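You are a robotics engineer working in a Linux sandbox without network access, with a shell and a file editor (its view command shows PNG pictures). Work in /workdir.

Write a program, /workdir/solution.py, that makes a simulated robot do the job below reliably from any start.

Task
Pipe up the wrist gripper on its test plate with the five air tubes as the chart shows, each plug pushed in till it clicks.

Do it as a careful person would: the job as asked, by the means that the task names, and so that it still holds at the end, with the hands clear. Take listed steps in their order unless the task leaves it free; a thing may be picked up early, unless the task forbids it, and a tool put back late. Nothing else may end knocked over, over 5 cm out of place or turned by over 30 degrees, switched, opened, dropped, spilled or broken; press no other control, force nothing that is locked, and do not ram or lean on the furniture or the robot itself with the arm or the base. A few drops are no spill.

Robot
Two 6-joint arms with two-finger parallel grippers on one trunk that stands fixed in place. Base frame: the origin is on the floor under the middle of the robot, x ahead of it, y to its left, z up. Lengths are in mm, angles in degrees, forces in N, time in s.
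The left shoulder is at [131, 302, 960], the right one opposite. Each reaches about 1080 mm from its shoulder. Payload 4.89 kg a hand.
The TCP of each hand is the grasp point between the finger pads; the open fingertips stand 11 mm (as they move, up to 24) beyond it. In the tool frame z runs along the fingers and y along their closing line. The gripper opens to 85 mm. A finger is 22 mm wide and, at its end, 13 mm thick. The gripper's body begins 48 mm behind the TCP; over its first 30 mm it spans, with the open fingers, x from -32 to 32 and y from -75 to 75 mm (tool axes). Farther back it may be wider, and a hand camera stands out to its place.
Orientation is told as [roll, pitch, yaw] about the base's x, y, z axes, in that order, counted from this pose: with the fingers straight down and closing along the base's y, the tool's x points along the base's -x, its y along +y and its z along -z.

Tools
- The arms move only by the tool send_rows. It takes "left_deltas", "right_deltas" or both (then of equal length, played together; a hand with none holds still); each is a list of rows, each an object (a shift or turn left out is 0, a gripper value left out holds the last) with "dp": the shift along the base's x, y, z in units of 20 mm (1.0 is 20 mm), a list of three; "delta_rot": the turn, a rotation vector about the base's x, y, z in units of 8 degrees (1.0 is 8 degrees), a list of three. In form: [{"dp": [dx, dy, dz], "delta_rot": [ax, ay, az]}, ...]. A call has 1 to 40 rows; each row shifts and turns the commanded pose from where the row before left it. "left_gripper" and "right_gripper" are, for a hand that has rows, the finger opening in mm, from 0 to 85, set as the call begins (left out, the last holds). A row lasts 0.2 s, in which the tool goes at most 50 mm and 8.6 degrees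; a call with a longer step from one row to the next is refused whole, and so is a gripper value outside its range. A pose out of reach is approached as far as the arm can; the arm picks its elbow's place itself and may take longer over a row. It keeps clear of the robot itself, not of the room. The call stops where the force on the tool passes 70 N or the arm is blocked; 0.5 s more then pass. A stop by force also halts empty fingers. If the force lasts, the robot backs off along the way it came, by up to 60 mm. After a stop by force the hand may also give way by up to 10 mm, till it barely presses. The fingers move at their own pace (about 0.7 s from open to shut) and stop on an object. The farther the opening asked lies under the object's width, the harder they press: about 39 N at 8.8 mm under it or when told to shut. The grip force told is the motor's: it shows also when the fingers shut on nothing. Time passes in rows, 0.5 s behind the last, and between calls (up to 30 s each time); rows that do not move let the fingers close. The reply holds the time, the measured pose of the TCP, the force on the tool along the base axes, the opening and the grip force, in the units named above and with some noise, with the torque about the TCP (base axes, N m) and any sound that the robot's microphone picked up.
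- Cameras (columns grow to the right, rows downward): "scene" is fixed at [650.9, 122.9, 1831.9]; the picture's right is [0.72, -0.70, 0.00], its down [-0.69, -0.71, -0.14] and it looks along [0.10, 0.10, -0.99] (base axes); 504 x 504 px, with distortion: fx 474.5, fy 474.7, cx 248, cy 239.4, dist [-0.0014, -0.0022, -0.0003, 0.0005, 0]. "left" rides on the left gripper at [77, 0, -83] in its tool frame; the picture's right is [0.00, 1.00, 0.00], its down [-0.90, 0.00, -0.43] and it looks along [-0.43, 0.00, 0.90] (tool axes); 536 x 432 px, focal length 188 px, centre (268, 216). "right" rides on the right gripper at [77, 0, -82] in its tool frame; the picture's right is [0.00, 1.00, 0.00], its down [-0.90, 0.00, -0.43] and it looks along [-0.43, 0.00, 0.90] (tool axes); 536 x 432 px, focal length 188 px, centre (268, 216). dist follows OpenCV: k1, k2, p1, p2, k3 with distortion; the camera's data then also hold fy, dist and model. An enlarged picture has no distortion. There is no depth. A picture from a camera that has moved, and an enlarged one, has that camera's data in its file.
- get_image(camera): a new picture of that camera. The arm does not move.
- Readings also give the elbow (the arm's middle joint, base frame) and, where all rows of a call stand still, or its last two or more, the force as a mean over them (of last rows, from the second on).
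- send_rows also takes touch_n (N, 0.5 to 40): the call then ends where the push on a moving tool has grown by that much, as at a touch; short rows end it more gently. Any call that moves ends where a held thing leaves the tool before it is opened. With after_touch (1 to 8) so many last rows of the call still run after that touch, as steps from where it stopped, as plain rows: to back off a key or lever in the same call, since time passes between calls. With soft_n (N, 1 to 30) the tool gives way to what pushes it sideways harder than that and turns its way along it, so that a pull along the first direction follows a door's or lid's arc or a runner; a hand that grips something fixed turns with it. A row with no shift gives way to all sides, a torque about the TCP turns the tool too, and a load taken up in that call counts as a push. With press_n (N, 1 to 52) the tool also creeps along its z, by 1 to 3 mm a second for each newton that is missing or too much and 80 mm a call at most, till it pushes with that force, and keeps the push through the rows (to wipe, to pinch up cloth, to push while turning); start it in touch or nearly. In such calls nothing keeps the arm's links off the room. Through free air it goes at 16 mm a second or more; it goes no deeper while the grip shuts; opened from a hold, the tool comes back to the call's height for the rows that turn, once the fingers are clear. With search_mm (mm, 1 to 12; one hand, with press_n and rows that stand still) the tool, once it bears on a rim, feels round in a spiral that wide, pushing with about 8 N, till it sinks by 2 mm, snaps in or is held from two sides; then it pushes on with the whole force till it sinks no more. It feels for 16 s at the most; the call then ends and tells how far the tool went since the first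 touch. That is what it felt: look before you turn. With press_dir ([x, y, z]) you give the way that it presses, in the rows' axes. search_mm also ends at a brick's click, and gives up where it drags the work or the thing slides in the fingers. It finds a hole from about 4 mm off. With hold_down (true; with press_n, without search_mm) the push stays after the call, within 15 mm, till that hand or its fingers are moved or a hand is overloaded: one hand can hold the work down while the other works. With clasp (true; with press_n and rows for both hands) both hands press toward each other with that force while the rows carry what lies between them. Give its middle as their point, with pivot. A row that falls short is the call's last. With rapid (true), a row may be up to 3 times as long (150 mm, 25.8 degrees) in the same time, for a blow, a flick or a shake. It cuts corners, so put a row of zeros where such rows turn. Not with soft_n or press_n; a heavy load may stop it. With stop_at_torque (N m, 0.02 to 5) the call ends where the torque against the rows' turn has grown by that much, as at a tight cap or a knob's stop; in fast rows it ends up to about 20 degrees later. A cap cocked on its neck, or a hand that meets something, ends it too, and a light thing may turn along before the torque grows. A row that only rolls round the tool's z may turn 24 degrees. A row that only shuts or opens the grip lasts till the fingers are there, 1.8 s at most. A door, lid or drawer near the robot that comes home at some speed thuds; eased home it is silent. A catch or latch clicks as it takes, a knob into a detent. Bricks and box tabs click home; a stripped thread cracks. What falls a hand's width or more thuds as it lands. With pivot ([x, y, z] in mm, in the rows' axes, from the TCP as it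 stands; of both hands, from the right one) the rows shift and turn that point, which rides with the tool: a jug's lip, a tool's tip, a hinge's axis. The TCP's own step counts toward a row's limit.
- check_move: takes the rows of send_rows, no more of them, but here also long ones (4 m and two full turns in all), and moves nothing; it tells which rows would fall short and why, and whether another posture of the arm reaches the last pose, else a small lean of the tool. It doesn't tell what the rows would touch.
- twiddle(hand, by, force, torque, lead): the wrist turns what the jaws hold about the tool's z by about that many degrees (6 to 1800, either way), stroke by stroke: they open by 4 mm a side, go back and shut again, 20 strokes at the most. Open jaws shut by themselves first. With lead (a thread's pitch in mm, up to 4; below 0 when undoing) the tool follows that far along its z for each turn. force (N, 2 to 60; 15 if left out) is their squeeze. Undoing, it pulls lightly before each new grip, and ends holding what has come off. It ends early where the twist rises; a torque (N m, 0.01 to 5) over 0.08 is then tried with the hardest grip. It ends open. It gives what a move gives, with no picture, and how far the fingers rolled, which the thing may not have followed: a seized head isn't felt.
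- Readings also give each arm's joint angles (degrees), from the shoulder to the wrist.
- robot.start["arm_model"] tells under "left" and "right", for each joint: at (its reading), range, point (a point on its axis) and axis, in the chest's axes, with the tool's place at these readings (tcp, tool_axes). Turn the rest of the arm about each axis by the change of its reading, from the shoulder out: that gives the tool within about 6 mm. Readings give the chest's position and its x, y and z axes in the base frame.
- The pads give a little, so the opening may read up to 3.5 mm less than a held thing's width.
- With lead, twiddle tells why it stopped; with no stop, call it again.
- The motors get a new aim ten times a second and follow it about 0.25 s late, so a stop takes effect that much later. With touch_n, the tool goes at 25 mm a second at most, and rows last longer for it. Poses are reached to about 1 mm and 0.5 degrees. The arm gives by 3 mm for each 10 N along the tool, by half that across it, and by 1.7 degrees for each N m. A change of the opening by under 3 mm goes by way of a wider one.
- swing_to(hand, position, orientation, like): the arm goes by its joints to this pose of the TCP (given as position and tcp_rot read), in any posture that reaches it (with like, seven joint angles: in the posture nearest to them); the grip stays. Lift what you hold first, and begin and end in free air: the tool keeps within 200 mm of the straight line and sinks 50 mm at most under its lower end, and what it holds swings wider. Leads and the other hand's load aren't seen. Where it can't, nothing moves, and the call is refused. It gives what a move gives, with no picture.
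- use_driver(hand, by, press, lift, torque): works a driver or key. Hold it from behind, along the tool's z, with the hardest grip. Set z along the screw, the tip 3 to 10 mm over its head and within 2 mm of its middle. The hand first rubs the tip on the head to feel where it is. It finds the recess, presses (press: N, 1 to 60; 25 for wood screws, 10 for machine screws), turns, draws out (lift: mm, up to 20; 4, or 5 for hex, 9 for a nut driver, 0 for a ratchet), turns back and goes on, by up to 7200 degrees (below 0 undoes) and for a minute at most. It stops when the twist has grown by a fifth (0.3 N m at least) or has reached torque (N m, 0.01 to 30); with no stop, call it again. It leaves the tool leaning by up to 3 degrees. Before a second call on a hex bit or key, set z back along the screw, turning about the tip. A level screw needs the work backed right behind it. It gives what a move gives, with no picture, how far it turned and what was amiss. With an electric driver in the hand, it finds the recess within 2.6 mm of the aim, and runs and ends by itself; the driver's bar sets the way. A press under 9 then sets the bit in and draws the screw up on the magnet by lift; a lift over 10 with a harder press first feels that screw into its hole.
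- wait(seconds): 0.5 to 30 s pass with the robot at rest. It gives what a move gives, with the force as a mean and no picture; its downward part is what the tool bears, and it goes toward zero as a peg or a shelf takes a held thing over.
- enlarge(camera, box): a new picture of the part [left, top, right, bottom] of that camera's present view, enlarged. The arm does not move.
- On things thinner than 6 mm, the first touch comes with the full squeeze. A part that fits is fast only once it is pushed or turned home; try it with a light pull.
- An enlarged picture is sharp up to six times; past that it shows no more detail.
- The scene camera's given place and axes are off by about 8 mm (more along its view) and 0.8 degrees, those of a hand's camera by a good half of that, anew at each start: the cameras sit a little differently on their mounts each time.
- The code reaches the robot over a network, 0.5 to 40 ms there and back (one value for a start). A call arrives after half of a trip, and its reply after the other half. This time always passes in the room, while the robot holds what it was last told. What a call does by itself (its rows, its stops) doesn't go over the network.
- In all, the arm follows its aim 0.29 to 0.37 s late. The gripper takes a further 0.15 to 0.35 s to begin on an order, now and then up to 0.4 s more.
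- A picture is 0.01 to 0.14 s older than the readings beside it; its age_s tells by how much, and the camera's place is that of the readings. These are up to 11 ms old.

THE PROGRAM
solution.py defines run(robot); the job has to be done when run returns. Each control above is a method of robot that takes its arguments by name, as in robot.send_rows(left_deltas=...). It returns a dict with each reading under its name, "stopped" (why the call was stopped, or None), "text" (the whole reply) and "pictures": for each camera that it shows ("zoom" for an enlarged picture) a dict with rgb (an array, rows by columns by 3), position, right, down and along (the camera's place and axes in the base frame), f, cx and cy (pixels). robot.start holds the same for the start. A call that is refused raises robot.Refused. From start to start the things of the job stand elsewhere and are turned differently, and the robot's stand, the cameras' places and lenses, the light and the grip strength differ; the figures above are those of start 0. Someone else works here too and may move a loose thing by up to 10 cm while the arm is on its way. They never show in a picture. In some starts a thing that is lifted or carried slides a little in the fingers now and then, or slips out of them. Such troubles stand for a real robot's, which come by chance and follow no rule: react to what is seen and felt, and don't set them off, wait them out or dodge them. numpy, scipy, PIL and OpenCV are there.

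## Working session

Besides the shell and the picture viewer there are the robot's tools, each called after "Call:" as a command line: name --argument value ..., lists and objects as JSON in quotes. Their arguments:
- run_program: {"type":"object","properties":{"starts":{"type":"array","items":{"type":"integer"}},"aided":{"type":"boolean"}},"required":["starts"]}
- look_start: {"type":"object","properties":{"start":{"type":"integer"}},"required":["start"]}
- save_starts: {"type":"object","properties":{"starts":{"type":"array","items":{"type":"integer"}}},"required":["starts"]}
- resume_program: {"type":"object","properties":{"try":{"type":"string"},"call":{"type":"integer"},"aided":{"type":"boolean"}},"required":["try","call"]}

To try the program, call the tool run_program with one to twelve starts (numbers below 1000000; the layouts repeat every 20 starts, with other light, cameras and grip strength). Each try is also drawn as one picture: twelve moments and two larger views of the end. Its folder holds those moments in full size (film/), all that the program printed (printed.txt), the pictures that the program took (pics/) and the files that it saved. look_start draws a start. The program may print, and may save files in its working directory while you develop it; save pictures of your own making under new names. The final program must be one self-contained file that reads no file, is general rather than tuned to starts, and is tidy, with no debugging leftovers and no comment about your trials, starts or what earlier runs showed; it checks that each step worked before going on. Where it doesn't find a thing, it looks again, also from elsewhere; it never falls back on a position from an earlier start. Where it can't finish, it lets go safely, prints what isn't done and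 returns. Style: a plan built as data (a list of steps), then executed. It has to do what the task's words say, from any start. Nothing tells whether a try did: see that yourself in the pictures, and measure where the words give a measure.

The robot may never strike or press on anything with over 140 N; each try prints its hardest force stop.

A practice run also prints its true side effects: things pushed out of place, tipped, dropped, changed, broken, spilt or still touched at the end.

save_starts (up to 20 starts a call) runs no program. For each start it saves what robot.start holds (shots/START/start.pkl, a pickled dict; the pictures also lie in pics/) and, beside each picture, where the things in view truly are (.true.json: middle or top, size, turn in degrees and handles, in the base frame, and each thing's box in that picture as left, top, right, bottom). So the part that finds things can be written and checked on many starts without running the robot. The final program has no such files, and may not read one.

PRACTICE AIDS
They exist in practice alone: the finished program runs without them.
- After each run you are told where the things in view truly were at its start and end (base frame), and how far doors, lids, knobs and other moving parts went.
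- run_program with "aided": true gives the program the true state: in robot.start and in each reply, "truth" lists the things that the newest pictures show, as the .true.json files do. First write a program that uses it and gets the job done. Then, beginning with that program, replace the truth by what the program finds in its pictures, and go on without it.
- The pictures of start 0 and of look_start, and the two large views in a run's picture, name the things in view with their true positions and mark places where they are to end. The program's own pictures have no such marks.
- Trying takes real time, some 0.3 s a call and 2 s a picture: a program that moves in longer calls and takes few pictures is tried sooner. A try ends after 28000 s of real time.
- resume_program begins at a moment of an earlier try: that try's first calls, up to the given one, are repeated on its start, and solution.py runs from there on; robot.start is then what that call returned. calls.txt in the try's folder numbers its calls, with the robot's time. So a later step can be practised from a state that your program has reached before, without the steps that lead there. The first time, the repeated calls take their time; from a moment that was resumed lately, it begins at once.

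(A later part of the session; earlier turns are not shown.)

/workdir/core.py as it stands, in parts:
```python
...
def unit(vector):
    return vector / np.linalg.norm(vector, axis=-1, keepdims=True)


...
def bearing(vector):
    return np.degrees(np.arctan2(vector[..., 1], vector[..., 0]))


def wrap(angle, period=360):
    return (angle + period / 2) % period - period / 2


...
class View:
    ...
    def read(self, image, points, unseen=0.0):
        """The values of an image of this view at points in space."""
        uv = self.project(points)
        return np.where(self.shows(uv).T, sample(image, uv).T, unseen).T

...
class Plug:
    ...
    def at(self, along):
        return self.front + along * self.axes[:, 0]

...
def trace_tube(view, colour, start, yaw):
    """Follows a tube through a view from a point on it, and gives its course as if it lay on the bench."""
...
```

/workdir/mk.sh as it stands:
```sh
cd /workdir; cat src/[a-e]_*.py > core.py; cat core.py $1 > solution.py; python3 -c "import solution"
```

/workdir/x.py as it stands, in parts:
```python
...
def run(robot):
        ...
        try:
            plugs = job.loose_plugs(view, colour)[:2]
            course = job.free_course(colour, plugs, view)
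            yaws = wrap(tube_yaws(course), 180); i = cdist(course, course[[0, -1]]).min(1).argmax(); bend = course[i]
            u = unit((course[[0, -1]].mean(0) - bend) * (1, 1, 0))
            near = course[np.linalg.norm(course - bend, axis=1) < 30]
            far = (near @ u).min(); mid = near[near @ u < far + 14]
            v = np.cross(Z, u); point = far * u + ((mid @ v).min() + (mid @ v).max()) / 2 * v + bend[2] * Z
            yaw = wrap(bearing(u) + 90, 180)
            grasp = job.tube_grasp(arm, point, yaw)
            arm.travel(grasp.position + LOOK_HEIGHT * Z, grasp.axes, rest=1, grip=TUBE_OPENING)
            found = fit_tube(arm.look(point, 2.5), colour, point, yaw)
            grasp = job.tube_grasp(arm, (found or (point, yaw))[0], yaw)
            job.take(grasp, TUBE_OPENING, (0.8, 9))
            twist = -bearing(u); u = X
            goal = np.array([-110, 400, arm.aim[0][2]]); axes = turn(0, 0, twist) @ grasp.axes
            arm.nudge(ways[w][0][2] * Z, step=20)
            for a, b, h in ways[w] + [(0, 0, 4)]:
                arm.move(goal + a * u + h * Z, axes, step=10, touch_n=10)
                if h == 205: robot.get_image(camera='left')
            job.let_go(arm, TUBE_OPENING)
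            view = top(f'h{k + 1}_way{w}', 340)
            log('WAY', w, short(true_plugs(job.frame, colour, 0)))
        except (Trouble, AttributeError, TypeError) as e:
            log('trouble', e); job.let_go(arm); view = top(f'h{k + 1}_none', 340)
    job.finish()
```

Call:
run_program --starts '[62,65,67,70,68,53,55,61]' --aided true

```text
start 62: the program ran to its end; ended at 97 s after 55 calls; force stops 0; side effects: none; picture: runs/029_start62/film.png
truly, at the start (base frame, mm): blue air tube middle [689.0, 491.0, 743.0]; blue tube plug middle [765.0, 541.0, 747.0], turned -69.0 degrees; blue tube plug middle [779.0, 505.0, 747.0], turned -69.0 degrees; red air tube middle [836.0, 453.0, 743.0]; red tube plug middle [958.0, 483.0, 747.0], turned -85.0 degrees; red tube plug middle [961.0, 445.0, 747.0], turned -85.0 degrees; yellow air tube middle [762.0, 379.0, 743.0]; yellow tube plug middle [886.0, 401.0, 747.0], turned -89.0 degrees; yellow tube plug middle [887.0, 363.0, 747.0], turned -89.0 degrees; green air tube middle [857.0, -47.0, 743.0]; green tube plug middle [983.0, -13.0, 747.0], turned -83.0 degrees; green tube plug middle [988.0, -51.0, 747.0], turned -83.0 degrees; black air tube middle [708.0, -112.0, 743.0]; black tube plug middle [840.0, -87.0, 747.0], turned -88.0 degrees; black tube plug middle [844.0, -116.0, 747.0], turned -84.0 degrees; star knob middle [745.0, -380.0, 887.0], turned -90.0 degrees
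truly, at the end (base frame, mm): blue air tube middle [692.0, 493.0, 743.0]; blue tube plug middle [772.0, 541.0, 747.0], turned -70.0 degrees; blue tube plug middle [779.0, 505.0, 747.0], turned -67.0 degrees; red air tube middle [836.0, 453.0, 743.0]; red tube plug middle [958.0, 483.0, 747.0], turned -85.0 degrees; red tube plug middle [961.0, 445.0, 747.0], turned -85.0 degrees; yellow air tube middle [762.0, 379.0, 743.0]; yellow tube plug middle [886.0, 401.0, 747.0], turned -89.0 degrees; yellow tube plug middle [887.0, 363.0, 747.0], turned -89.0 degrees; green air tube middle [857.0, -47.0, 743.0]; green tube plug middle [983.0, -13.0, 747.0], turned -83.0 degrees; green tube plug middle [988.0, -51.0, 747.0], turned -83.0 degrees; black air tube middle [708.0, -112.0, 743.0]; black tube plug middle [840.0, -87.0, 747.0], turned -88.0 degrees; black tube plug middle [844.0, -116.0, 747.0], turned -84.0 degrees; star knob middle [745.0, -380.0, 887.0], turned -90.0 degrees

start 65: the program ran to its end; ended at 96 s after 57 calls; force stops 0; side effects: none; picture: runs/029_start65/film.png
truly, at the start (base frame, mm): blue air tube middle [798.0, 549.0, 743.0]; blue tube plug middle [888.0, 561.0, 747.0], turned -95.0 degrees; blue tube plug middle [885.0, 523.0, 747.0], turned -95.0 degrees; red air tube middle [834.0, 392.0, 743.0]; red tube plug middle [959.0, 405.0, 747.0], turned -93.0 degrees; red tube plug middle [957.0, 367.0, 747.0], turned -93.0 degrees; yellow air tube middle [699.0, 327.0, 743.0]; yellow tube plug middle [808.0, 390.0, 747.0], turned -67.0 degrees; yellow tube plug middle [821.0, 355.0, 747.0], turned -69.0 degrees; green air tube middle [665.0, 33.0, 743.0]; green tube plug middle [794.0, 14.0, 747.0],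 turned -107.0 degrees; green tube plug middle [783.0, -22.0, 747.0], turned -107.0 degrees; black air tube middle [877.0, -166.0, 743.0]; black tube plug middle [994.0, -97.0, 747.0], turned -68.0 degrees; black tube plug middle [1009.0, -133.0, 747.0], turned -68.0 degrees; star knob middle [745.0, -380.0, 887.0], turned -90.0 degrees
truly, at the end (base frame, mm): blue air tube middle [804.0, 549.0, 743.0]; blue tube plug middle [897.0, 559.0, 747.0], turned -93.0 degrees; blue tube plug middle [888.0, 522.0, 747.0], turned -93.0 degrees; red air tube middle [834.0, 392.0, 743.0]; red tube plug middle [959.0, 405.0, 747.0], turned -93.0 degrees; red tube plug middle [957.0, 367.0, 747.0], turned -93.0 degrees; yellow air tube middle [699.0, 327.0, 743.0]; yellow tube plug middle [808.0, 390.0, 747.0], turned -67.0 degrees; yellow tube plug middle [821.0, 355.0, 747.0], turned -69.0 degrees; green air tube middle [665.0, 33.0, 743.0]; green tube plug middle [794.0, 14.0, 747.0], turned -107.0 degrees; green tube plug middle [783.0, -22.0, 747.0], turned -107.0 degrees; black air tube middle [877.0, -166.0, 743.0]; black tube plug middle [994.0, -97.0, 747.0], turned -68.0 degrees; black tube plug middle [1009.0, -133.0, 747.0], turned -68.0 degrees; star knob middle [745.0, -380.0, 887.0], turned -90.0 degrees

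start 67: the program ran to its end; ended at 97 s after 60 calls; force stops 0; side effects: none; picture: runs/029_start67/film.png
truly, at the start (base frame, mm): blue air tube middle [750.0, 544.0, 743.0]; blue tube plug middle [838.0, 564.0, 747.0], turned -89.0 degrees; blue tube plug middle [839.0, 526.0, 747.0], turned -89.0 degrees; red air tube middle [861.0, 418.0, 743.0]; red tube plug middle [970.0, 394.0, 747.0], turned -88.0 degrees; red tube plug middle [971.0, 356.0, 747.0], turned -88.0 degrees; yellow air tube middle [761.0, 387.0, 743.0]; yellow tube plug middle [886.0, 390.0, 747.0], turned -97.0 degrees; yellow tube plug middle [882.0, 352.0, 747.0], turned -97.0 degrees; green air tube middle [827.0, -34.0, 743.0]; green tube plug middle [953.0, 0.0, 747.0], turned -83.0 degrees; green tube plug middle [958.0, -38.0, 747.0], turned -83.0 degrees; black air tube middle [755.0, -195.0, 743.0]; black tube plug middle [861.0, -114.0, 747.0], turned -54.0 degrees; black tube plug middle [883.0, -145.0, 747.0], turned -54.0 degrees; white element middle [725.0, -265.0, 776.0], turned -90.0 degrees
truly, at the end (base frame, mm): blue air tube middle [754.0, 544.0, 743.0]; blue tube plug middle [846.0, 563.0, 747.0], turned -89.0 degrees; blue tube plug middle [839.0, 526.0, 747.0], turned -87.0 degrees; red air tube middle [861.0, 418.0, 743.0]; red tube plug middle [970.0, 394.0, 747.0], turned -88.0 degrees; red tube plug middle [971.0, 356.0, 747.0], turned -88.0 degrees; yellow air tube middle [761.0, 387.0, 743.0]; yellow tube plug middle [886.0, 390.0, 747.0], turned -97.0 degrees; yellow tube plug middle [882.0, 352.0, 747.0], turned -97.0 degrees; green air tube middle [827.0, -34.0, 743.0]; green tube plug middle [953.0, 0.0, 747.0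], turned -83.0 degrees; green tube plug middle [958.0, -38.0, 747.0], turned -83.0 degrees; black air tube middle [755.0, -195.0, 743.0]; black tube plug middle [861.0, -114.0, 747.0], turned -54.0 degrees; black tube plug middle [883.0, -145.0, 747.0], turned -54.0 degrees; star knob middle [745.0, -380.0, 887.0], turned -90.0 degrees

start 70: the program ran to its end; ended at 98 s after 65 calls; force stops 0; side effects: none; picture: runs/029_start70/film.png
truly, at the start (base frame, mm): blue air tube middle [692.0, 520.0, 743.0]; blue tube plug middle [780.0, 543.0, 747.0], turned -87.0 degrees; blue tube plug middle [781.0, 505.0, 747.0], turned -87.0 degrees; red air tube middle [770.0, 451.0, 743.0]; red tube plug middle [892.0, 479.0, 747.0], turned -86.0 degrees; red tube plug middle [895.0, 441.0, 747.0], turned -86.0 degrees; yellow air tube middle [883.0, 350.0, 743.0]; yellow tube plug middle [1001.0, 361.0, 747.0], turned -81.0 degrees; yellow tube plug middle [1007.0, 324.0, 747.0], turned -81.0 degrees; green air tube middle [644.0, 162.0, 743.0]; green tube plug middle [766.0, 117.0, 747.0], turned -118.0 degrees; green tube plug middle [748.0, 83.0, 747.0], turned -118.0 degrees; black air tube middle [838.0, -43.0, 743.0]; black tube plug middle [973.0, -58.0, 747.0], turned -105.0 degrees; black tube plug middle [964.0, -95.0, 747.0], turned -105.0 degrees; white element middle [725.0, -265.0, 776.0], turned -90.0 degrees
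truly, at the end (base frame, mm): blue air tube middle [700.0, 519.0, 743.0]; blue tube plug middle [790.0, 542.0, 747.0], turned -86.0 degrees; blue tube plug middle [787.0, 504.0, 747.0], turned -85.0 degrees; red air tube middle [770.0, 451.0, 743.0]; red tube plug middle [892.0, 479.0, 747.0], turned -86.0 degrees; red tube plug middle [895.0, 441.0, 747.0], turned -86.0 degrees; yellow air tube middle [883.0, 350.0, 743.0]; yellow tube plug middle [1001.0, 361.0, 747.0], turned -81.0 degrees; yellow tube plug middle [1007.0, 324.0, 747.0], turned -81.0 degrees; green air tube middle [644.0, 162.0, 743.0]; green tube plug middle [766.0, 117.0, 747.0], turned -118.0 degrees; green tube plug middle [748.0, 83.0, 747.0], turned -118.0 degrees; black air tube middle [838.0, -43.0, 743.0]; black tube plug middle [973.0, -58.0, 747.0], turned -105.0 degrees; black tube plug middle [964.0, -95.0, 747.0], turned -105.0 degrees; star knob middle [745.0, -380.0, 887.0], turned -90.0 degrees

start 68: the program crashed; ended at 43 s after 26 calls; force stops 0; side effects: none; picture: runs/029_start68/film.png
truly, at the start (base frame, mm): blue air tube middle [924.0, 448.0, 744.0]; blue tube plug middle [1007.0, 469.0, 747.0], turned -78.0 degrees; blue tube plug middle [1015.0, 431.0, 747.0], turned -78.0 degrees; red air tube middle [803.0, 480.0, 743.0]; red tube plug middle [927.0, 504.0, 747.0], turned -88.0 degrees; red tube plug middle [928.0, 466.0, 747.0], turned -88.0 degrees; yellow air tube middle [783.0, 354.0, 743.0]; yellow tube plug middle [899.0, 401.0, 747.0], turned -76.0 degrees; yellow tube plug middle [908.0, 365.0, 747.0], turned -76.0 degrees; green air tube middle [864.0, 11.0, 743.0]; green tube plug middle [996.0, 17.0, 747.0], turned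 -104.0 degrees; green tube plug middle [987.0, -19.0, 747.0], turned -104.0 degrees; black air tube middle [805.0, -163.0, 743.0]; black tube plug middle [922.0, -95.0, 747.0], turned -68.0 degrees; black tube plug middle [937.0, -130.0, 747.0], turned -68.0 degrees; white element middle [725.0, -265.0, 776.0], turned -90.0 degrees
truly, at the end (base frame, mm): blue air tube middle [924.0, 448.0, 744.0]; blue tube plug middle [1007.0, 469.0, 747.0], turned -78.0 degrees; blue tube plug middle [1015.0, 431.0, 747.0], turned -78.0 degrees; red air tube middle [803.0, 480.0, 743.0]; red tube plug middle [927.0, 504.0, 747.0], turned -88.0 degrees; red tube plug middle [928.0, 466.0, 747.0], turned -88.0 degrees; yellow air tube middle [783.0, 354.0, 743.0]; yellow tube plug middle [899.0, 401.0, 747.0], turned -76.0 degrees; yellow tube plug middle [908.0, 365.0, 747.0], turned -76.0 degrees; green air tube middle [864.0, 11.0, 743.0]; green tube plug middle [996.0, 17.0, 747.0], turned -104.0 degrees; green tube plug middle [987.0, -19.0, 747.0], turned -104.0 degrees; black air tube middle [805.0, -163.0, 743.0]; black tube plug middle [922.0, -95.0, 747.0], turned -68.0 degrees; black tube plug middle [937.0, -130.0, 747.0], turned -68.0 degrees; star knob middle [745.0, -380.0, 887.0], turned -90.0 degrees
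Traceback (most recent call last):
  File "solution.py", line 1660, in run
    yaws = wrap(tube_yaws(course), 180); i = cdist(course, course[[0, -1]]).min(1).argmax(); bend = course[i]
                ~~~~~~~~~^^^^^^^^
  File "solution.py", line 831, in tube_yaws
    return bearing(np.gradient(course, axis=0))
                   ~~~~~~~~~~~^^^^^^^^^^^^^^^^
numpy.exceptions.AxisError: axis 0 is out of bounds for array of dimension 0

start 53: the program ran to its end; ended at 106 s after 54 calls; force stops 0; side effects: none; picture: runs/029_start53/film.png
truly, at the start (base frame, mm): blue air tube middle [705.0, 525.0, 745.0]; blue tube plug middle [788.0, 558.0, 747.0], turned -80.0 degrees; blue tube plug middle [798.0, 519.0, 747.0], turned -83.0 degrees; red air tube middle [796.0, 512.0, 743.0]; red tube plug middle [916.0, 476.0, 747.0], turned -116.0 degrees; red tube plug middle [900.0, 441.0, 747.0], turned -116.0 degrees; yellow air tube middle [635.0, 281.0, 742.0]; yellow tube plug middle [757.0, 313.0, 747.0], turned -84.0 degrees; yellow tube plug middle [761.0, 275.0, 747.0], turned -84.0 degrees; green air tube middle [872.0, -36.0, 743.0]; green tube plug middle [999.0, -9.0, 747.0], turned -90.0 degrees; green tube plug middle [1002.0, -47.0, 747.0], turned -86.0 degrees; black air tube middle [803.0, -46.0, 744.0]; black tube plug middle [936.0, -73.0, 747.0], turned -109.0 degrees; black tube plug middle [923.0, -108.0, 747.0], turned -104.0 degrees; white element middle [725.0, -265.0, 776.0], turned -90.0 degrees
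truly, at the end (base frame, mm): blue air tube middle [755.0, 583.0, 745.0]; blue tube plug middle [834.0, 653.0, 747.0], turned -69.0 degrees; blue tube plug middle [846.0, 537.0, 747.0], turned -94.0 degrees; red air tube middle [791.0, 508.0, 743.0]; red tube plug middle [915.0, 476.0, 747.0], turned -114.0 degrees; red tube plug middle [895.0, 443.0, 747.0], turned -111.0 degrees; yellow air tube middle [635.0, 281.0, 742.0]; yellow tube plug middle [757.0, 313.0, 747.0], turned -84.0 degrees; yellow tube plug middle [761.0, 275.0, 747.0], turned -84.0 degrees; green air tube middle [872.0, -36.0, 743.0]; green tube plug middle [999.0, -9.0, 747.0], turned -90.0 degrees; green tube plug middle [1002.0, -47.0, 747.0], turned -86.0 degrees; black air tube middle [803.0, -46.0, 744.0]; black tube plug middle [936.0, -73.0, 747.0], turned -109.0 degrees; black tube plug middle [923.0, -108.0, 747.0], turned -104.0 degrees; star knob middle [745.0, -380.0, 887.0], turned -90.0 degrees

start 55: the program ran to its end; ended at 103 s after 61 calls; force stops 0; side effects: none; picture: runs/029_start55/film.png
truly, at the start (base frame, mm): blue air tube middle [844.0, 547.0, 743.0]; blue tube plug middle [935.0, 545.0, 747.0], turned -103.0 degrees; blue tube plug middle [926.0, 508.0, 747.0], turned -103.0 degrees; red air tube middle [891.0, 489.0, 743.0]; red tube plug middle [999.0, 426.0, 747.0], turned -129.0 degrees; red tube plug middle [976.0, 396.0, 747.0], turned -130.0 degrees; yellow air tube middle [690.0, 425.0, 743.0]; yellow tube plug middle [808.0, 382.0, 747.0], turned -118.0 degrees; yellow tube plug middle [790.0, 349.0, 747.0], turned -118.0 degrees; green air tube middle [740.0, -31.0, 743.0]; green tube plug middle [864.0, -1.0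, 747.0], turned -94.0 degrees; green tube plug middle [873.0, -39.0, 747.0], turned -83.0 degrees; black air tube middle [682.0, -49.0, 744.0]; black tube plug middle [820.0, -88.0, 747.0], turned -114.0 degrees; black tube plug middle [784.0, -129.0, 747.0], turned -110.0 degrees; knurled collet nut middle [680.0, 704.0, 753.0], turned 180.0 degrees
truly, at the end (base frame, mm): blue air tube middle [851.0, 545.0, 743.0]; blue tube plug middle [942.0, 544.0, 747.0], turned -102.0 degrees; blue tube plug middle [934.0, 506.0, 747.0], turned -103.0 degrees; red air tube middle [895.0, 488.0, 743.0]; red tube plug middle [1002.0, 423.0, 747.0], turned -131.0 degrees; red tube plug middle [978.0, 393.0, 747.0], turned -130.0 degrees; yellow air tube middle [690.0, 425.0, 743.0]; yellow tube plug middle [808.0, 382.0, 747.0], turned -118.0 degrees; yellow tube plug middle [790.0, 349.0, 747.0], turned -118.0 degrees; green air tube middle [740.0, -31.0, 743.0]; green tube plug middle [864.0, -1.0, 747.0], turned -94.0 degrees; green tube plug middle [873.0, -39.0, 747.0], turned -83.0 degrees; black air tube middle [682.0, -49.0, 744.0]; black tube plug middle [820.0, -88.0, 747.0], turned -114.0 degrees; black tube plug middle [784.0, -129.0, 747.0], turned -110.0 degrees; star knob middle [745.0, -380.0, 887.0], turned -90.0 degrees

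start 61: the program crashed; ended at 42 s after 26 calls; force stops 0; side effects: none; picture: runs/029_start61/film.png
truly, at the start (base frame, mm): blue air tube middle [913.0, 427.0, 743.0]; blue tube plug middle [1004.0, 435.0, 747.0], turned -97.0 degrees; blue tube plug middle [999.0, 397.0, 747.0], turned -97.0 degrees; red air tube middle [773.0, 419.0, 743.0]; red tube plug middle [888.0, 472.0, 747.0], turned -73.0 degrees; red tube plug middle [897.0, 435.0, 747.0], turned -82.0 degrees; yellow air tube middle [763.0, 366.0, 744.0]; yellow tube plug middle [887.0, 379.0, 747.0], turned -88.0 degrees; yellow tube plug middle [888.0, 352.0, 747.0], turned -90.0 degrees; green air tube middle [658.0, 48.0, 744.0]; green tube plug middle [777.0, -8.0, 747.0], turned -124.0 degrees; green tube plug middle [755.0, -37.0, 747.0], turned -122.0 degrees; black air tube middle [714.0, -4.0, 743.0]; black tube plug middle [835.0, -68.0, 747.0], turned -128.0 degrees; black tube plug middle [810.0, -97.0, 747.0], turned -120.0 degrees
truly, at the end (base frame, mm): blue air tube middle [913.0, 427.0, 743.0]; blue tube plug middle [1004.0, 435.0, 747.0], turned -97.0 degrees; blue tube plug middle [999.0, 397.0, 747.0], turned -97.0 degrees; red air tube middle [773.0, 419.0, 743.0]; red tube plug middle [888.0, 472.0, 747.0], turned -73.0 degrees; red tube plug middle [897.0, 435.0, 747.0], turned -82.0 degrees; yellow air tube middle [763.0, 366.0, 744.0]; yellow tube plug middle [887.0, 379.0, 747.0], turned -88.0 degrees; yellow tube plug middle [888.0, 352.0, 747.0], turned -90.0 degrees; green air tube middle [658.0, 48.0, 744.0]; green tube plug middle [777.0, -8.0, 747.0], turned -124.0 degrees; green tube plug middle [755.0, -37.0, 747.0],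 turned -122.0 degrees; black air tube middle [714.0, -4.0, 743.0]; black tube plug middle [835.0, -68.0, 747.0], turned -128.0 degrees; black tube plug middle [810.0, -97.0, 747.0], turned -120.0 degrees; star knob middle [745.0, -380.0, 887.0], turned -90.0 degrees
Traceback (most recent call last):
  File "solution.py", line 1660, in run
    yaws = wrap(tube_yaws(course), 180); i = cdist(course, course[[0, -1]]).min(1).argmax(); bend = course[i]
                ~~~~~~~~~^^^^^^^^
  File "solution.py", line 831, in tube_yaws
    return bearing(np.gradient(course, axis=0))
                   ~~~~~~~~~~~^^^^^^^^^^^^^^^^
numpy.exceptions.AxisError: axis 0 is out of bounds for array of dimension 0
```

```bash
cd /workdir; for s in 62 65 67 70 53 55; do echo == $s; grep -v "^wide\|^rig" runs/029_start$s/log.txt | cut -c1-170; done
```

```text
== 62
   1 tube [-181.5  310.4  -31. ] -74 (array([-182. ,  310.3,  -31. ]), np.float64(-97.95405137745647))
      take left lean 0 at [-182.   310.3   -8.9] err [0.3 0.6 3.7] w 11.3 slack 1.5
trouble the fingers met something on the way down
   2 tube [-177.8  313.2  -31. ] -74 (array([-180.2,  312.5,  -31. ]), np.float64(-98.08823304222065))
      take left lean 0 at [-180.2  312.5   -8.9] err [ 0.5 -1.5  3.6] w 12.4 slack 1.5
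trouble the fingers met something on the way down
   3 tube [-176.5  316.2  -31. ] -75 (array([-178.4,  315.6,  -31. ]), np.float64(-99.41012179819239))
      take left lean 0 at [-178.4  315.6   -8.9] err [-0.1 -0.3  3.6] w 11.8 slack 1.5
trouble the fingers met something on the way down
== 65
   1 tube [-64.2 392.9 -31. ] 79 (array([-65.7, 393.2, -31. ]), np.float64(54.90395036869688))
      take left lean 0 at [-65.7 393.2  -8.9] err [ 0.3 -0.9  4.1] w 12.5 slack 1.5
trouble the fingers met something on the way down
   2 tube [-58.3 394.1 -31. ] 77 (array([-62.7, 395.1, -31. ]), np.float64(53.46261401770164))
      take left lean 0 at [-62.7 395.1  -8.9] err [ 0.6 -0.1  4. ] w 12.0 slack 1.5
trouble the fingers met something on the way down
   3 tube [-58.  395.3 -31. ] 78 (array([-60.9, 395.9, -31. ]), np.float64(53.50742009056711))
      take left lean 0 at [-60.9 395.9  -8.9] err [0.3 0.4 3.8] w 11.7 slack 1.5
trouble the fingers met something on the way down
== 67
   1 tube [-115.   383.4  -31. ] 85 (array([-118. ,  383.7,  -31. ]), np.float64(61.062105665621175))
      take left lean 0 at [-118.   383.7   -8.9] err [ 0.4 -0.2  3.7] w 12.1 slack 1.5
trouble the fingers met something on the way down
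   2 tube [-112.   383.6  -31. ] 85 (array([-116.5,  384. ,  -31. ]), np.float64(60.79015264979387))
      take left lean 0 at [-116.5  384.    -8.9] err [-0.6 -0.5  3.8] w 12.3 slack 1.5
trouble the fingers met something on the way down
   3 tube [-110.6  384.5  -31. ] 84 (array([-113.6,  384.8,  -31. ]), np.float64(60.28750180250796))
      take left lean 0 at [-113.6  384.8   -8.9] err [0.9 0.2 3.8] w 12.4 slack 1.5
trouble the fingers met something on the way down
== 70
   1 tube [-173.9  356.6  -31. ] 87 (array([-176.9,  356.7,  -31. ]), np.float64(63.15476693813736))
      take left lean 0 at [-176.9  356.7   -8.9] err [ 0.7 -0.3  3.6] w 11.4 slack 1.5
trouble the fingers met something on the way down
   2 tube [-171.2  357.8  -31. ] 87 (array([-173.7,  357.9,  -31. ]), np.float64(62.6357158918218))
      take left lean 0 at [-173.7  357.9   -8.9] err [ 1.2 -0.5  3.7] w 12.5 slack 1.5
trouble the fingers met something on the way down
   3 tube [-166.6  359.   -31. ] 87 (array([-171.6,  359.2,  -31. ]), np.float64(63.30112560877171))
      take left lean 0 at [-171.6  359.2   -8.9] err [0.5 0.9 3.5] w 11.8 slack 1.5
trouble the fingers met something on the way down
== 53
   1 tube [-163.8  353.7  -31. ] -88 (array([-163.8,  353.7,  -31. ]), np.float64(-111.72559559130917))
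      take left lean 0 at [-163.8  353.7   -8.9] err [0.  0.5 3.9] w 12.5 slack 1.5
trouble the fingers met something on the way down
   2 tube [-163.1  339.8  -31. ] -87 (array([-166.1,  339.7,  -31. ]), np.float64(-83.4303073766581))
      take left lean 0 at [-166.1  339.7   -8.9] err [ 0.4 -0.1  0.4] w 3.5 slack 1.5
WAY 1 (25,476,-26,y21) (38,357,-26,y-4)
trouble 'NoneType' object has no attribute 'position'
== 55
   1 tube [-15.5 397.3 -31. ] 71 (array([-17.4, 398. , -31. ]), np.float64(47.17619550223867))
      take left lean 0 at [-17.4 398.   -8.9] err [0.  0.4 3.7] w 11.7 slack 1.5
trouble the fingers met something on the way down
   2 tube [ -9.6 396.4 -31. ] 71 (array([-13.9, 397.9, -31. ]), np.float64(46.91963507683843))
      take left lean 0 at [-13.9 397.9  -8.9] err [ 0.2 -0.   3.7] w 11.9 slack 1.5
trouble the fingers met something on the way down
   3 tube [-17.7 355.2 -31. ] 85 (array([-14.2, 354.9, -31. ]), np.float64(108.79622898164399))
      STOP 89.8 call 53 stopped in row 6 (left hand): the force on the tool changed by as much as was asked; the commanded pose now li
      take left lean 0 at [-14.2 354.9  -8.9] err [ 1.1 -0.4  6.1] w 11.9 slack 1.5
trouble the fingers met something on the way down
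```

```bash
cd /workdir; sed -i 's/grip=TUBE_OPENING)/grip=26)/; s/job.take(grasp, TUBE_OPENING, (0.8, 9))/job.take(grasp, 26, (0.8, 9))/; s/job.let_go(arm, TUBE_OPENING)/job.let_go(arm, 22)/; s/grasp = job.tube_grasp(arm, (found or (point, yaw))\[0\], yaw)/grasp = job.tube_grasp(arm, point, yaw)/' x4.py; cat dev1.py x4.py > x.py; sh mk.sh x.py; rm -f log.txt
```

```text
(no output)
```

Call:
run_program --starts '[62,65,67,70]' --aided true

```text
start 62: the program ran to its end; ended at 96 s after 58 calls; force stops 0; side effects: none; picture: runs/030_start62/film.png
truly, at the start (base frame, mm): blue air tube middle [689.0, 491.0, 743.0]; blue tube plug middle [765.0, 541.0, 747.0], turned -69.0 degrees; blue tube plug middle [779.0, 505.0, 747.0], turned -69.0 degrees; red air tube middle [836.0, 453.0, 743.0]; red tube plug middle [958.0, 483.0, 747.0], turned -85.0 degrees; red tube plug middle [961.0, 445.0, 747.0], turned -85.0 degrees; yellow air tube middle [762.0, 379.0, 743.0]; yellow tube plug middle [886.0, 401.0, 747.0], turned -89.0 degrees; yellow tube plug middle [887.0, 363.0, 747.0], turned -89.0 degrees; green air tube middle [857.0, -47.0, 743.0]; green tube plug middle [983.0, -13.0, 747.0], turned -83.0 degrees; green tube plug middle [988.0, -51.0, 747.0], turned -83.0 degrees; black air tube middle [708.0, -112.0, 743.0]; black tube plug middle [840.0, -87.0, 747.0], turned -88.0 degrees; black tube plug middle [844.0, -116.0, 747.0], turned -84.0 degrees; star knob middle [745.0, -380.0, 887.0], turned -90.0 degrees
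truly, at the end (base frame, mm): blue air tube middle [689.0, 491.0, 743.0]; blue tube plug middle [765.0, 540.0, 747.0], turned -69.0 degrees; blue tube plug middle [779.0, 505.0, 747.0], turned -69.0 degrees; red air tube middle [836.0, 453.0, 743.0]; red tube plug middle [958.0, 483.0, 747.0], turned -85.0 degrees; red tube plug middle [961.0, 445.0, 747.0], turned -85.0 degrees; yellow air tube middle [762.0, 379.0, 743.0]; yellow tube plug middle [886.0, 401.0, 747.0], turned -89.0 degrees; yellow tube plug middle [887.0, 363.0, 747.0], turned -89.0 degrees; green air tube middle [857.0, -47.0, 743.0]; green tube plug middle [983.0, -13.0, 747.0], turned -83.0 degrees; green tube plug middle [988.0, -51.0, 747.0], turned -83.0 degrees; black air tube middle [708.0, -112.0, 743.0]; black tube plug middle [840.0, -87.0, 747.0], turned -88.0 degrees; black tube plug middle [844.0, -116.0, 747.0], turned -84.0 degrees; star knob middle [745.0, -380.0, 887.0], turned -90.0 degrees

start 65: the program ran to its end; ended at 91 s after 58 calls; force stops 0; side effects: none; picture: runs/030_start65/film.png
truly, at the start (base frame, mm): blue air tube middle [798.0, 549.0, 743.0]; blue tube plug middle [888.0, 561.0, 747.0], turned -95.0 degrees; blue tube plug middle [885.0, 523.0, 747.0], turned -95.0 degrees; red air tube middle [834.0, 392.0, 743.0]; red tube plug middle [959.0, 405.0, 747.0], turned -93.0 degrees; red tube plug middle [957.0, 367.0, 747.0], turned -93.0 degrees; yellow air tube middle [699.0, 327.0, 743.0]; yellow tube plug middle [808.0, 390.0, 747.0], turned -67.0 degrees; yellow tube plug middle [821.0, 355.0, 747.0], turned -69.0 degrees; green air tube middle [665.0, 33.0, 743.0]; green tube plug middle [794.0, 14.0, 747.0],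 turned -107.0 degrees; green tube plug middle [783.0, -22.0, 747.0], turned -107.0 degrees; black air tube middle [877.0, -166.0, 743.0]; black tube plug middle [994.0, -97.0, 747.0], turned -68.0 degrees; black tube plug middle [1009.0, -133.0, 747.0], turned -68.0 degrees; star knob middle [745.0, -380.0, 887.0], turned -90.0 degrees
truly, at the end (base frame, mm): blue air tube middle [798.0, 550.0, 743.0]; blue tube plug middle [888.0, 561.0, 747.0], turned -95.0 degrees; blue tube plug middle [885.0, 523.0, 747.0], turned -95.0 degrees; red air tube middle [834.0, 392.0, 743.0]; red tube plug middle [959.0, 405.0, 747.0], turned -93.0 degrees; red tube plug middle [957.0, 367.0, 747.0], turned -93.0 degrees; yellow air tube middle [699.0, 327.0, 743.0]; yellow tube plug middle [808.0, 390.0, 747.0], turned -67.0 degrees; yellow tube plug middle [821.0, 355.0, 747.0], turned -69.0 degrees; green air tube middle [665.0, 33.0, 743.0]; green tube plug middle [794.0, 14.0, 747.0], turned -107.0 degrees; green tube plug middle [783.0, -22.0, 747.0], turned -107.0 degrees; black air tube middle [877.0, -166.0, 743.0]; black tube plug middle [994.0, -97.0, 747.0], turned -68.0 degrees; black tube plug middle [1009.0, -133.0, 747.0], turned -68.0 degrees; star knob middle [745.0, -380.0, 887.0], turned -90.0 degrees

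start 67: the program ran to its end; ended at 94 s after 60 calls; force stops 0; side effects: none; picture: runs/030_start67/film.png
truly, at the start (base frame, mm): blue air tube middle [750.0, 544.0, 743.0]; blue tube plug middle [838.0, 564.0, 747.0], turned -89.0 degrees; blue tube plug middle [839.0, 526.0, 747.0], turned -89.0 degrees; red air tube middle [861.0, 418.0, 743.0]; red tube plug middle [970.0, 394.0, 747.0], turned -88.0 degrees; red tube plug middle [971.0, 356.0, 747.0], turned -88.0 degrees; yellow air tube middle [761.0, 387.0, 743.0]; yellow tube plug middle [886.0, 390.0, 747.0], turned -97.0 degrees; yellow tube plug middle [882.0, 352.0, 747.0], turned -97.0 degrees; green air tube middle [827.0, -34.0, 743.0]; green tube plug middle [953.0, 0.0, 747.0], turned -83.0 degrees; green tube plug middle [958.0, -38.0, 747.0], turned -83.0 degrees; black air tube middle [755.0, -195.0, 743.0]; black tube plug middle [861.0, -114.0, 747.0], turned -54.0 degrees; black tube plug middle [883.0, -145.0, 747.0], turned -54.0 degrees; white element middle [725.0, -265.0, 776.0], turned -90.0 degrees
truly, at the end (base frame, mm): blue air tube middle [750.0, 545.0, 743.0]; blue tube plug middle [838.0, 564.0, 747.0], turned -89.0 degrees; blue tube plug middle [839.0, 526.0, 747.0], turned -89.0 degrees; red air tube middle [861.0, 418.0, 743.0]; red tube plug middle [970.0, 394.0, 747.0], turned -88.0 degrees; red tube plug middle [971.0, 356.0, 747.0], turned -88.0 degrees; yellow air tube middle [761.0, 387.0, 743.0]; yellow tube plug middle [886.0, 390.0, 747.0], turned -97.0 degrees; yellow tube plug middle [882.0, 352.0, 747.0], turned -97.0 degrees; green air tube middle [827.0, -34.0, 743.0]; green tube plug middle [953.0, 0.0, 747.0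], turned -83.0 degrees; green tube plug middle [958.0, -38.0, 747.0], turned -83.0 degrees; black air tube middle [755.0, -195.0, 743.0]; black tube plug middle [861.0, -114.0, 747.0], turned -54.0 degrees; black tube plug middle [883.0, -145.0, 747.0], turned -54.0 degrees; star knob middle [745.0, -380.0, 887.0], turned -90.0 degrees

start 70: the program ran to its end; ended at 93 s after 61 calls; force stops 0; side effects: none; picture: runs/030_start70/film.png
truly, at the start (base frame, mm): blue air tube middle [692.0, 520.0, 743.0]; blue tube plug middle [780.0, 543.0, 747.0], turned -87.0 degrees; blue tube plug middle [781.0, 505.0, 747.0], turned -87.0 degrees; red air tube middle [770.0, 451.0, 743.0]; red tube plug middle [892.0, 479.0, 747.0], turned -86.0 degrees; red tube plug middle [895.0, 441.0, 747.0], turned -86.0 degrees; yellow air tube middle [883.0, 350.0, 743.0]; yellow tube plug middle [1001.0, 361.0, 747.0], turned -81.0 degrees; yellow tube plug middle [1007.0, 324.0, 747.0], turned -81.0 degrees; green air tube middle [644.0, 162.0, 743.0]; green tube plug middle [766.0, 117.0, 747.0], turned -118.0 degrees; green tube plug middle [748.0, 83.0, 747.0], turned -118.0 degrees; black air tube middle [838.0, -43.0, 743.0]; black tube plug middle [973.0, -58.0, 747.0], turned -105.0 degrees; black tube plug middle [964.0, -95.0, 747.0], turned -105.0 degrees; white element middle [725.0, -265.0, 776.0], turned -90.0 degrees
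truly, at the end (base frame, mm): blue air tube middle [692.0, 520.0, 743.0]; blue tube plug middle [779.0, 543.0, 747.0], turned -88.0 degrees; blue tube plug middle [781.0, 505.0, 747.0], turned -87.0 degrees; red air tube middle [770.0, 451.0, 743.0]; red tube plug middle [892.0, 479.0, 747.0], turned -86.0 degrees; red tube plug middle [895.0, 441.0, 747.0], turned -86.0 degrees; yellow air tube middle [883.0, 350.0, 743.0]; yellow tube plug middle [1001.0, 361.0, 747.0], turned -81.0 degrees; yellow tube plug middle [1007.0, 324.0, 747.0], turned -81.0 degrees; green air tube middle [644.0, 162.0, 743.0]; green tube plug middle [766.0, 117.0, 747.0], turned -118.0 degrees; green tube plug middle [748.0, 83.0, 747.0], turned -118.0 degrees; black air tube middle [838.0, -43.0, 743.0]; black tube plug middle [973.0, -58.0, 747.0], turned -105.0 degrees; black tube plug middle [964.0, -95.0, 747.0], turned -105.0 degrees; star knob middle [745.0, -380.0, 887.0], turned -90.0 degrees
```

```bash
cd /workdir; for s in 62 65 67 70; do echo == $s; grep -v "^wide\|^rig\| tube " runs/030_start$s/log.txt | cut -c1-170; done; cat > m28.py <<'EOF'
import cv2,glob,numpy as np,sys
rows=[]
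for d in sorted(glob.glob(f'runs/{sys.argv[1]}_start*')):
    ims=[]
    for f in sorted(glob.glob(d+'/h*.png')):
        im=cv2.imread(f); cv2.putText(im,d[-2:]+' '+f.split('/')[-1][:-4],(2,12),0,0.4,(0,0,255),1); ims.append(im)
    rows.append(np.hstack(ims))
w=max(r.shape[1] for r in rows); rows=[np.pad(r,((0,0),(0,w-r.shape[1]),(0,0))) for r in rows]
if len(rows)%2: rows.append(0*rows[0])
cv2.imwrite('v/a.png',np.hstack([np.vstack(rows[::2]),np.vstack(rows[1::2])]))
EOF
python3 m28.py 030
```

```text
== 62
      take left lean 0 at [-180.2  311.1   -8.9] err [ 0.2 -1.   2.7] w 26.4 slack 1.5
trouble the fingers met something on the way down
      take left lean 0 at [-182.   309.6   -8.9] err [0.8 0.9 2.5] w 26.6 slack 1.5
trouble the fingers met something on the way down
      take left lean 0 at [-179.5  312.5   -8.9] err [-0.3  2.3  2.9] w 25.9 slack 1.5
trouble the fingers met something on the way down
== 65
      take left lean 0 at [-65.5 393.   -8.9] err [ 0.2 -1.   2.9] w 26.2 slack 1.5
trouble the fingers met something on the way down
      take left lean 0 at [-64.3 394.3  -8.9] err [0.5 0.3 3.3] w 26.3 slack 1.5
trouble the fingers met something on the way down
      take left lean 0 at [-65.7 393.5  -8.9] err [ 0.6 -0.2  3.2] w 26.0 slack 1.5
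trouble the fingers met something on the way down
== 67
      take left lean 0 at [-114.8  383.6   -8.9] err [ 0.2 -0.2  2.9] w 26.3 slack 1.5
trouble the fingers met something on the way down
      take left lean 0 at [-116.4  382.9   -8.9] err [ 0.7 -1.   2.8] w 26.1 slack 1.5
trouble the fingers met something on the way down
      take left lean 0 at [-115.1  384.3   -8.9] err [ 1.1 -0.3  2.9] w 26.0 slack 1.5
trouble the fingers met something on the way down
== 70
      take left lean 0 at [-176.6  355.2   -8.9] err [0.3 0.3 3.1] w 26.4 slack 1.5
trouble the fingers met something on the way down
      take left lean 0 at [-175.5  356.7   -8.9] err [ 0.6 -0.9  3.1] w 26.7 slack 1.5
trouble the fingers met something on the way down
      take left lean 0 at [-175.4  355.8   -8.9] err [ 0.8 -0.7  3.1] w 26.1 slack 1.5
trouble the fingers met something on the way down
```

View /workdir/v/a.png

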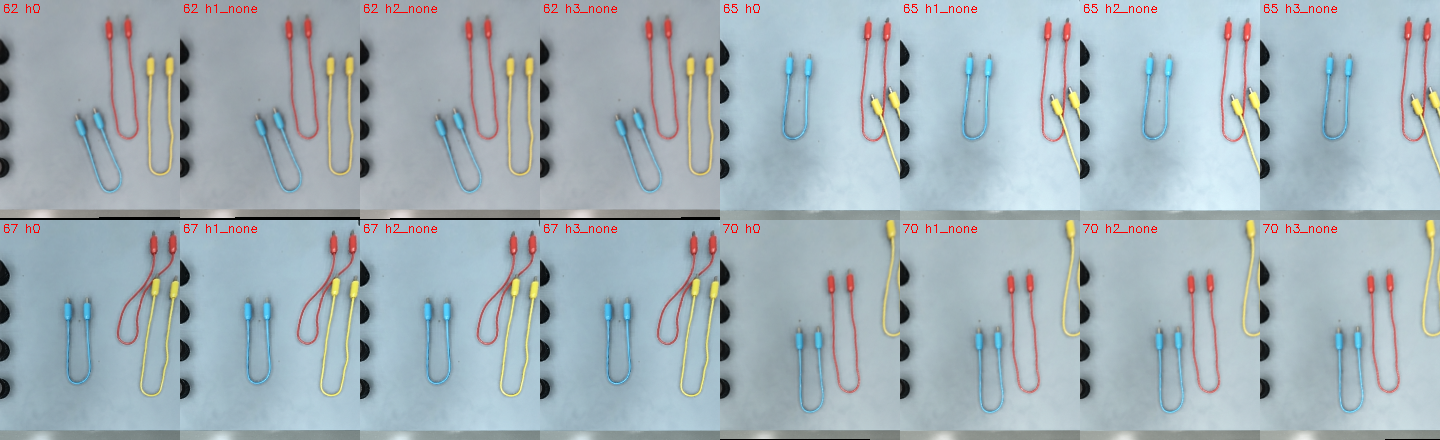

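```bash
cd /workdir; python3 - <<'EOF'
s=open('x4.py').read()
a=s.index("            yaws = wrap(tube_yaws"); b=s.index("            yaw = wrap(bearing(u) + 90")
s=s[:a]+"""            ends = course[[0, -1]].mean(0)
            course = trace_tube(view, colour, plugs[0].at(-31), plugs[0].yaw + 180)
            far = np.linalg.norm(course - ends, axis=1); wts = np.maximum(far - far.max() + 12, 0)
            point = wts @ course / wts.sum(); u = unit((ends - point) * (1, 1, 0))
            point = point - u * ((point - course) @ u).max()
"""+s[b:]
open('x4.py','w').write(s)
EOF
cat dev1.py x4.py > x.py; sh mk.sh x.py; rm -f log.txt
```

```text
(no output)
```

Call:
run_program --starts '[62,65,67]' --aided true

```text
start 62: the program ran to its end; ended at 101 s after 53 calls; force stops 0; side effects: none; picture: runs/031_start62/film.png
truly, at the start (base frame, mm): blue air tube middle [689.0, 491.0, 743.0]; blue tube plug middle [765.0, 541.0, 747.0], turned -69.0 degrees; blue tube plug middle [779.0, 505.0, 747.0], turned -69.0 degrees; red air tube middle [836.0, 453.0, 743.0]; red tube plug middle [958.0, 483.0, 747.0], turned -85.0 degrees; red tube plug middle [961.0, 445.0, 747.0], turned -85.0 degrees; yellow air tube middle [762.0, 379.0, 743.0]; yellow tube plug middle [886.0, 401.0, 747.0], turned -89.0 degrees; yellow tube plug middle [887.0, 363.0, 747.0], turned -89.0 degrees; green air tube middle [857.0, -47.0, 743.0]; green tube plug middle [983.0, -13.0, 747.0], turned -83.0 degrees; green tube plug middle [988.0, -51.0, 747.0], turned -83.0 degrees; black air tube middle [708.0, -112.0, 743.0]; black tube plug middle [840.0, -87.0, 747.0], turned -88.0 degrees; black tube plug middle [844.0, -116.0, 747.0], turned -84.0 degrees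; star knob middle [745.0, -380.0, 887.0], turned -90.0 degrees
truly, at the end (base frame, mm): blue air tube middle [700.0, 580.0, 744.0]; blue tube plug middle [595.0, 663.0, 750.0], turned -118.0 degrees; blue tube plug middle [707.0, 445.0, 749.0], turned -5.0 degrees; red air tube middle [837.0, 436.0, 743.0]; red tube plug middle [955.0, 484.0, 747.0], turned -77.0 degrees; red tube plug middle [962.0, 446.0, 747.0], turned -82.0 degrees; yellow air tube middle [763.0, 376.0, 743.0]; yellow tube plug middle [888.0, 400.0, 747.0], turned -83.0 degrees; yellow tube plug middle [887.0, 363.0, 747.0], turned -89.0 degrees; green air tube middle [857.0, -47.0, 743.0]; green tube plug middle [983.0, -13.0, 747.0], turned -83.0 degrees; green tube plug middle [988.0, -51.0, 747.0], turned -83.0 degrees; black air tube middle [708.0, -112.0, 743.0]; black tube plug middle [840.0, -87.0, 747.0], turned -88.0 degrees; black tube plug middle [844.0, -116.0, 747.0], turned -84.0 degrees; star knob middle [745.0, -380.0, 887.0], turned -90.0 degrees

start 65: the program ran to its end; ended at 158 s after 79 calls; force stops 0; side effects: none; picture: runs/031_start65/film.png
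truly, at the start (base frame, mm): blue air tube middle [798.0, 549.0, 743.0]; blue tube plug middle [888.0, 561.0, 747.0], turned -95.0 degrees; blue tube plug middle [885.0, 523.0, 747.0], turned -95.0 degrees; red air tube middle [834.0, 392.0, 743.0]; red tube plug middle [959.0, 405.0, 747.0], turned -93.0 degrees; red tube plug middle [957.0, 367.0, 747.0], turned -93.0 degrees; yellow air tube middle [699.0, 327.0, 743.0]; yellow tube plug middle [808.0, 390.0, 747.0], turned -67.0 degrees; yellow tube plug middle [821.0, 355.0, 747.0], turned -69.0 degrees; green air tube middle [665.0, 33.0, 743.0]; green tube plug middle [794.0, 14.0, 747.0], turned -107.0 degrees; green tube plug middle [783.0, -22.0, 747.0], turned -107.0 degrees; black air tube middle [877.0, -166.0, 743.0]; black tube plug middle [994.0, -97.0, 747.0], turned -68.0 degrees; black tube plug middle [1009.0, -133.0, 747.0], turned -68.0 degrees; star knob middle [745.0, -380.0, 887.0], turned -90.0 degrees
truly, at the end (base frame, mm): blue air tube middle [742.0, 579.0, 752.0]; blue tube plug middle [824.0, 591.0, 749.0], turned -125.0 degrees; blue tube plug middle [789.0, 520.0, 748.0], turned -76.0 degrees; red air tube middle [834.0, 392.0, 743.0]; red tube plug middle [959.0, 405.0, 747.0], turned -93.0 degrees; red tube plug middle [957.0, 367.0, 747.0], turned -93.0 degrees; yellow air tube middle [699.0, 327.0, 743.0]; yellow tube plug middle [808.0, 390.0, 747.0], turned -67.0 degrees; yellow tube plug middle [821.0, 355.0, 747.0], turned -69.0 degrees; green air tube middle [665.0, 33.0, 743.0]; green tube plug middle [794.0, 14.0, 747.0], turned -107.0 degrees; green tube plug middle [783.0, -22.0, 747.0], turned -107.0 degrees; black air tube middle [877.0, -166.0, 743.0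]; black tube plug middle [994.0, -97.0, 747.0], turned -68.0 degrees; black tube plug middle [1009.0, -133.0, 747.0], turned -68.0 degrees; star knob middle [745.0, -380.0, 887.0], turned -90.0 degrees

start 67: the program ran to its end; ended at 85 s after 46 calls; force stops 0; side effects: none; picture: runs/031_start67/film.png
truly, at the start (base frame, mm): blue air tube middle [750.0, 544.0, 743.0]; blue tube plug middle [838.0, 564.0, 747.0], turned -89.0 degrees; blue tube plug middle [839.0, 526.0, 747.0], turned -89.0 degrees; red air tube middle [861.0, 418.0, 743.0]; red tube plug middle [970.0, 394.0, 747.0], turned -88.0 degrees; red tube plug middle [971.0, 356.0, 747.0], turned -88.0 degrees; yellow air tube middle [761.0, 387.0, 743.0]; yellow tube plug middle [886.0, 390.0, 747.0], turned -97.0 degrees; yellow tube plug middle [882.0, 352.0, 747.0], turned -97.0 degrees; green air tube middle [827.0, -34.0, 743.0]; green tube plug middle [953.0, 0.0, 747.0], turned -83.0 degrees; green tube plug middle [958.0, -38.0, 747.0], turned -83.0 degrees; black air tube middle [755.0, -195.0, 743.0]; black tube plug middle [861.0, -114.0, 747.0], turned -54.0 degrees; black tube plug middle [883.0, -145.0, 747.0], turned -54.0 degrees; white element middle [725.0, -265.0, 776.0], turned -90.0 degrees
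truly, at the end (base frame, mm): blue air tube middle [699.0, 572.0, 744.0]; blue tube plug middle [634.0, 707.0, 747.0], turned 34.0 degrees; blue tube plug middle [806.0, 470.0, 747.0], turned -132.0 degrees; red air tube middle [860.0, 416.0, 743.0]; red tube plug middle [971.0, 394.0, 747.0], turned -87.0 degrees; red tube plug middle [971.0, 356.0, 747.0], turned -88.0 degrees; yellow air tube middle [761.0, 387.0, 743.0]; yellow tube plug middle [886.0, 390.0, 747.0], turned -97.0 degrees; yellow tube plug middle [882.0, 352.0, 747.0], turned -97.0 degrees; green air tube middle [827.0, -34.0, 743.0]; green tube plug middle [953.0, 0.0, 747.0], turned -83.0 degrees; green tube plug middle [958.0, -38.0, 747.0], turned -83.0 degrees; black air tube middle [755.0, -195.0, 743.0]; black tube plug middle [861.0, -114.0, 747.0], turned -54.0 degrees; black tube plug middle [883.0, -145.0, 747.0], turned -54.0 degrees; star knob middle [745.0, -380.0, 887.0], turned -90.0 degrees
```

```bash
cd /workdir; for s in 62 65 67; do echo == $s; grep -v "^wide\|^rig\| tube " runs/031_start$s/log.txt | cut -c1-170; done; python3 m28.py 031
```

```text
== 62
      take left lean 0 at [-181.3  291.9   -8.9] err [ 0.2 -0.1  0.7] w 3.3 slack 1.5
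WAY 0 (-214,480,-20,y-28) (-109,273,-23,y85)
      STOP 91.6 call 44 stopped in row 5 (left hand): the force on the tool changed by as much as was asked; the commanded pose now li
      take left lean 0 at [-110.   263.7   -8.9] err [ 0.1 -0.2 13. ] w 25.7 slack 1.5
trouble the fingers met something on the way down
trouble 'NoneType' object has no attribute 'position'
== 65
      take left lean 0 at [-75.7 375.8  -8.9] err [0.9 1.  0.4] w 3.0 slack 1.5
WAY 1 (29,473,-26,y23) (13,298,-26,y-35)
      take left lean 0 at [-112.8  398.6   -8.9] err [-0.7  0.3  0.4] w 3.7 slack 1.5
WAY 2 (-14,523,-26,y52) (13,384,-26,y31)
      take left lean 0 at [-111.1  383.5   -8.9] err [ 0.1 -0.4  0.5] w 3.9 slack 1.5
WAY 0 (14,407,-26,y-35) (-20,342,-26,y14)
== 67
      take left lean 0 at [-124.2  365.4   -8.9] err [-0.4  0.2  0.5] w 3.3 slack 1.5
WAY 0 (-178,521,-26,y-56) (-4,285,-26,y-42)
trouble 'NoneType' object has no attribute 'position'
trouble 'NoneType' object has no attribute 'position'
```

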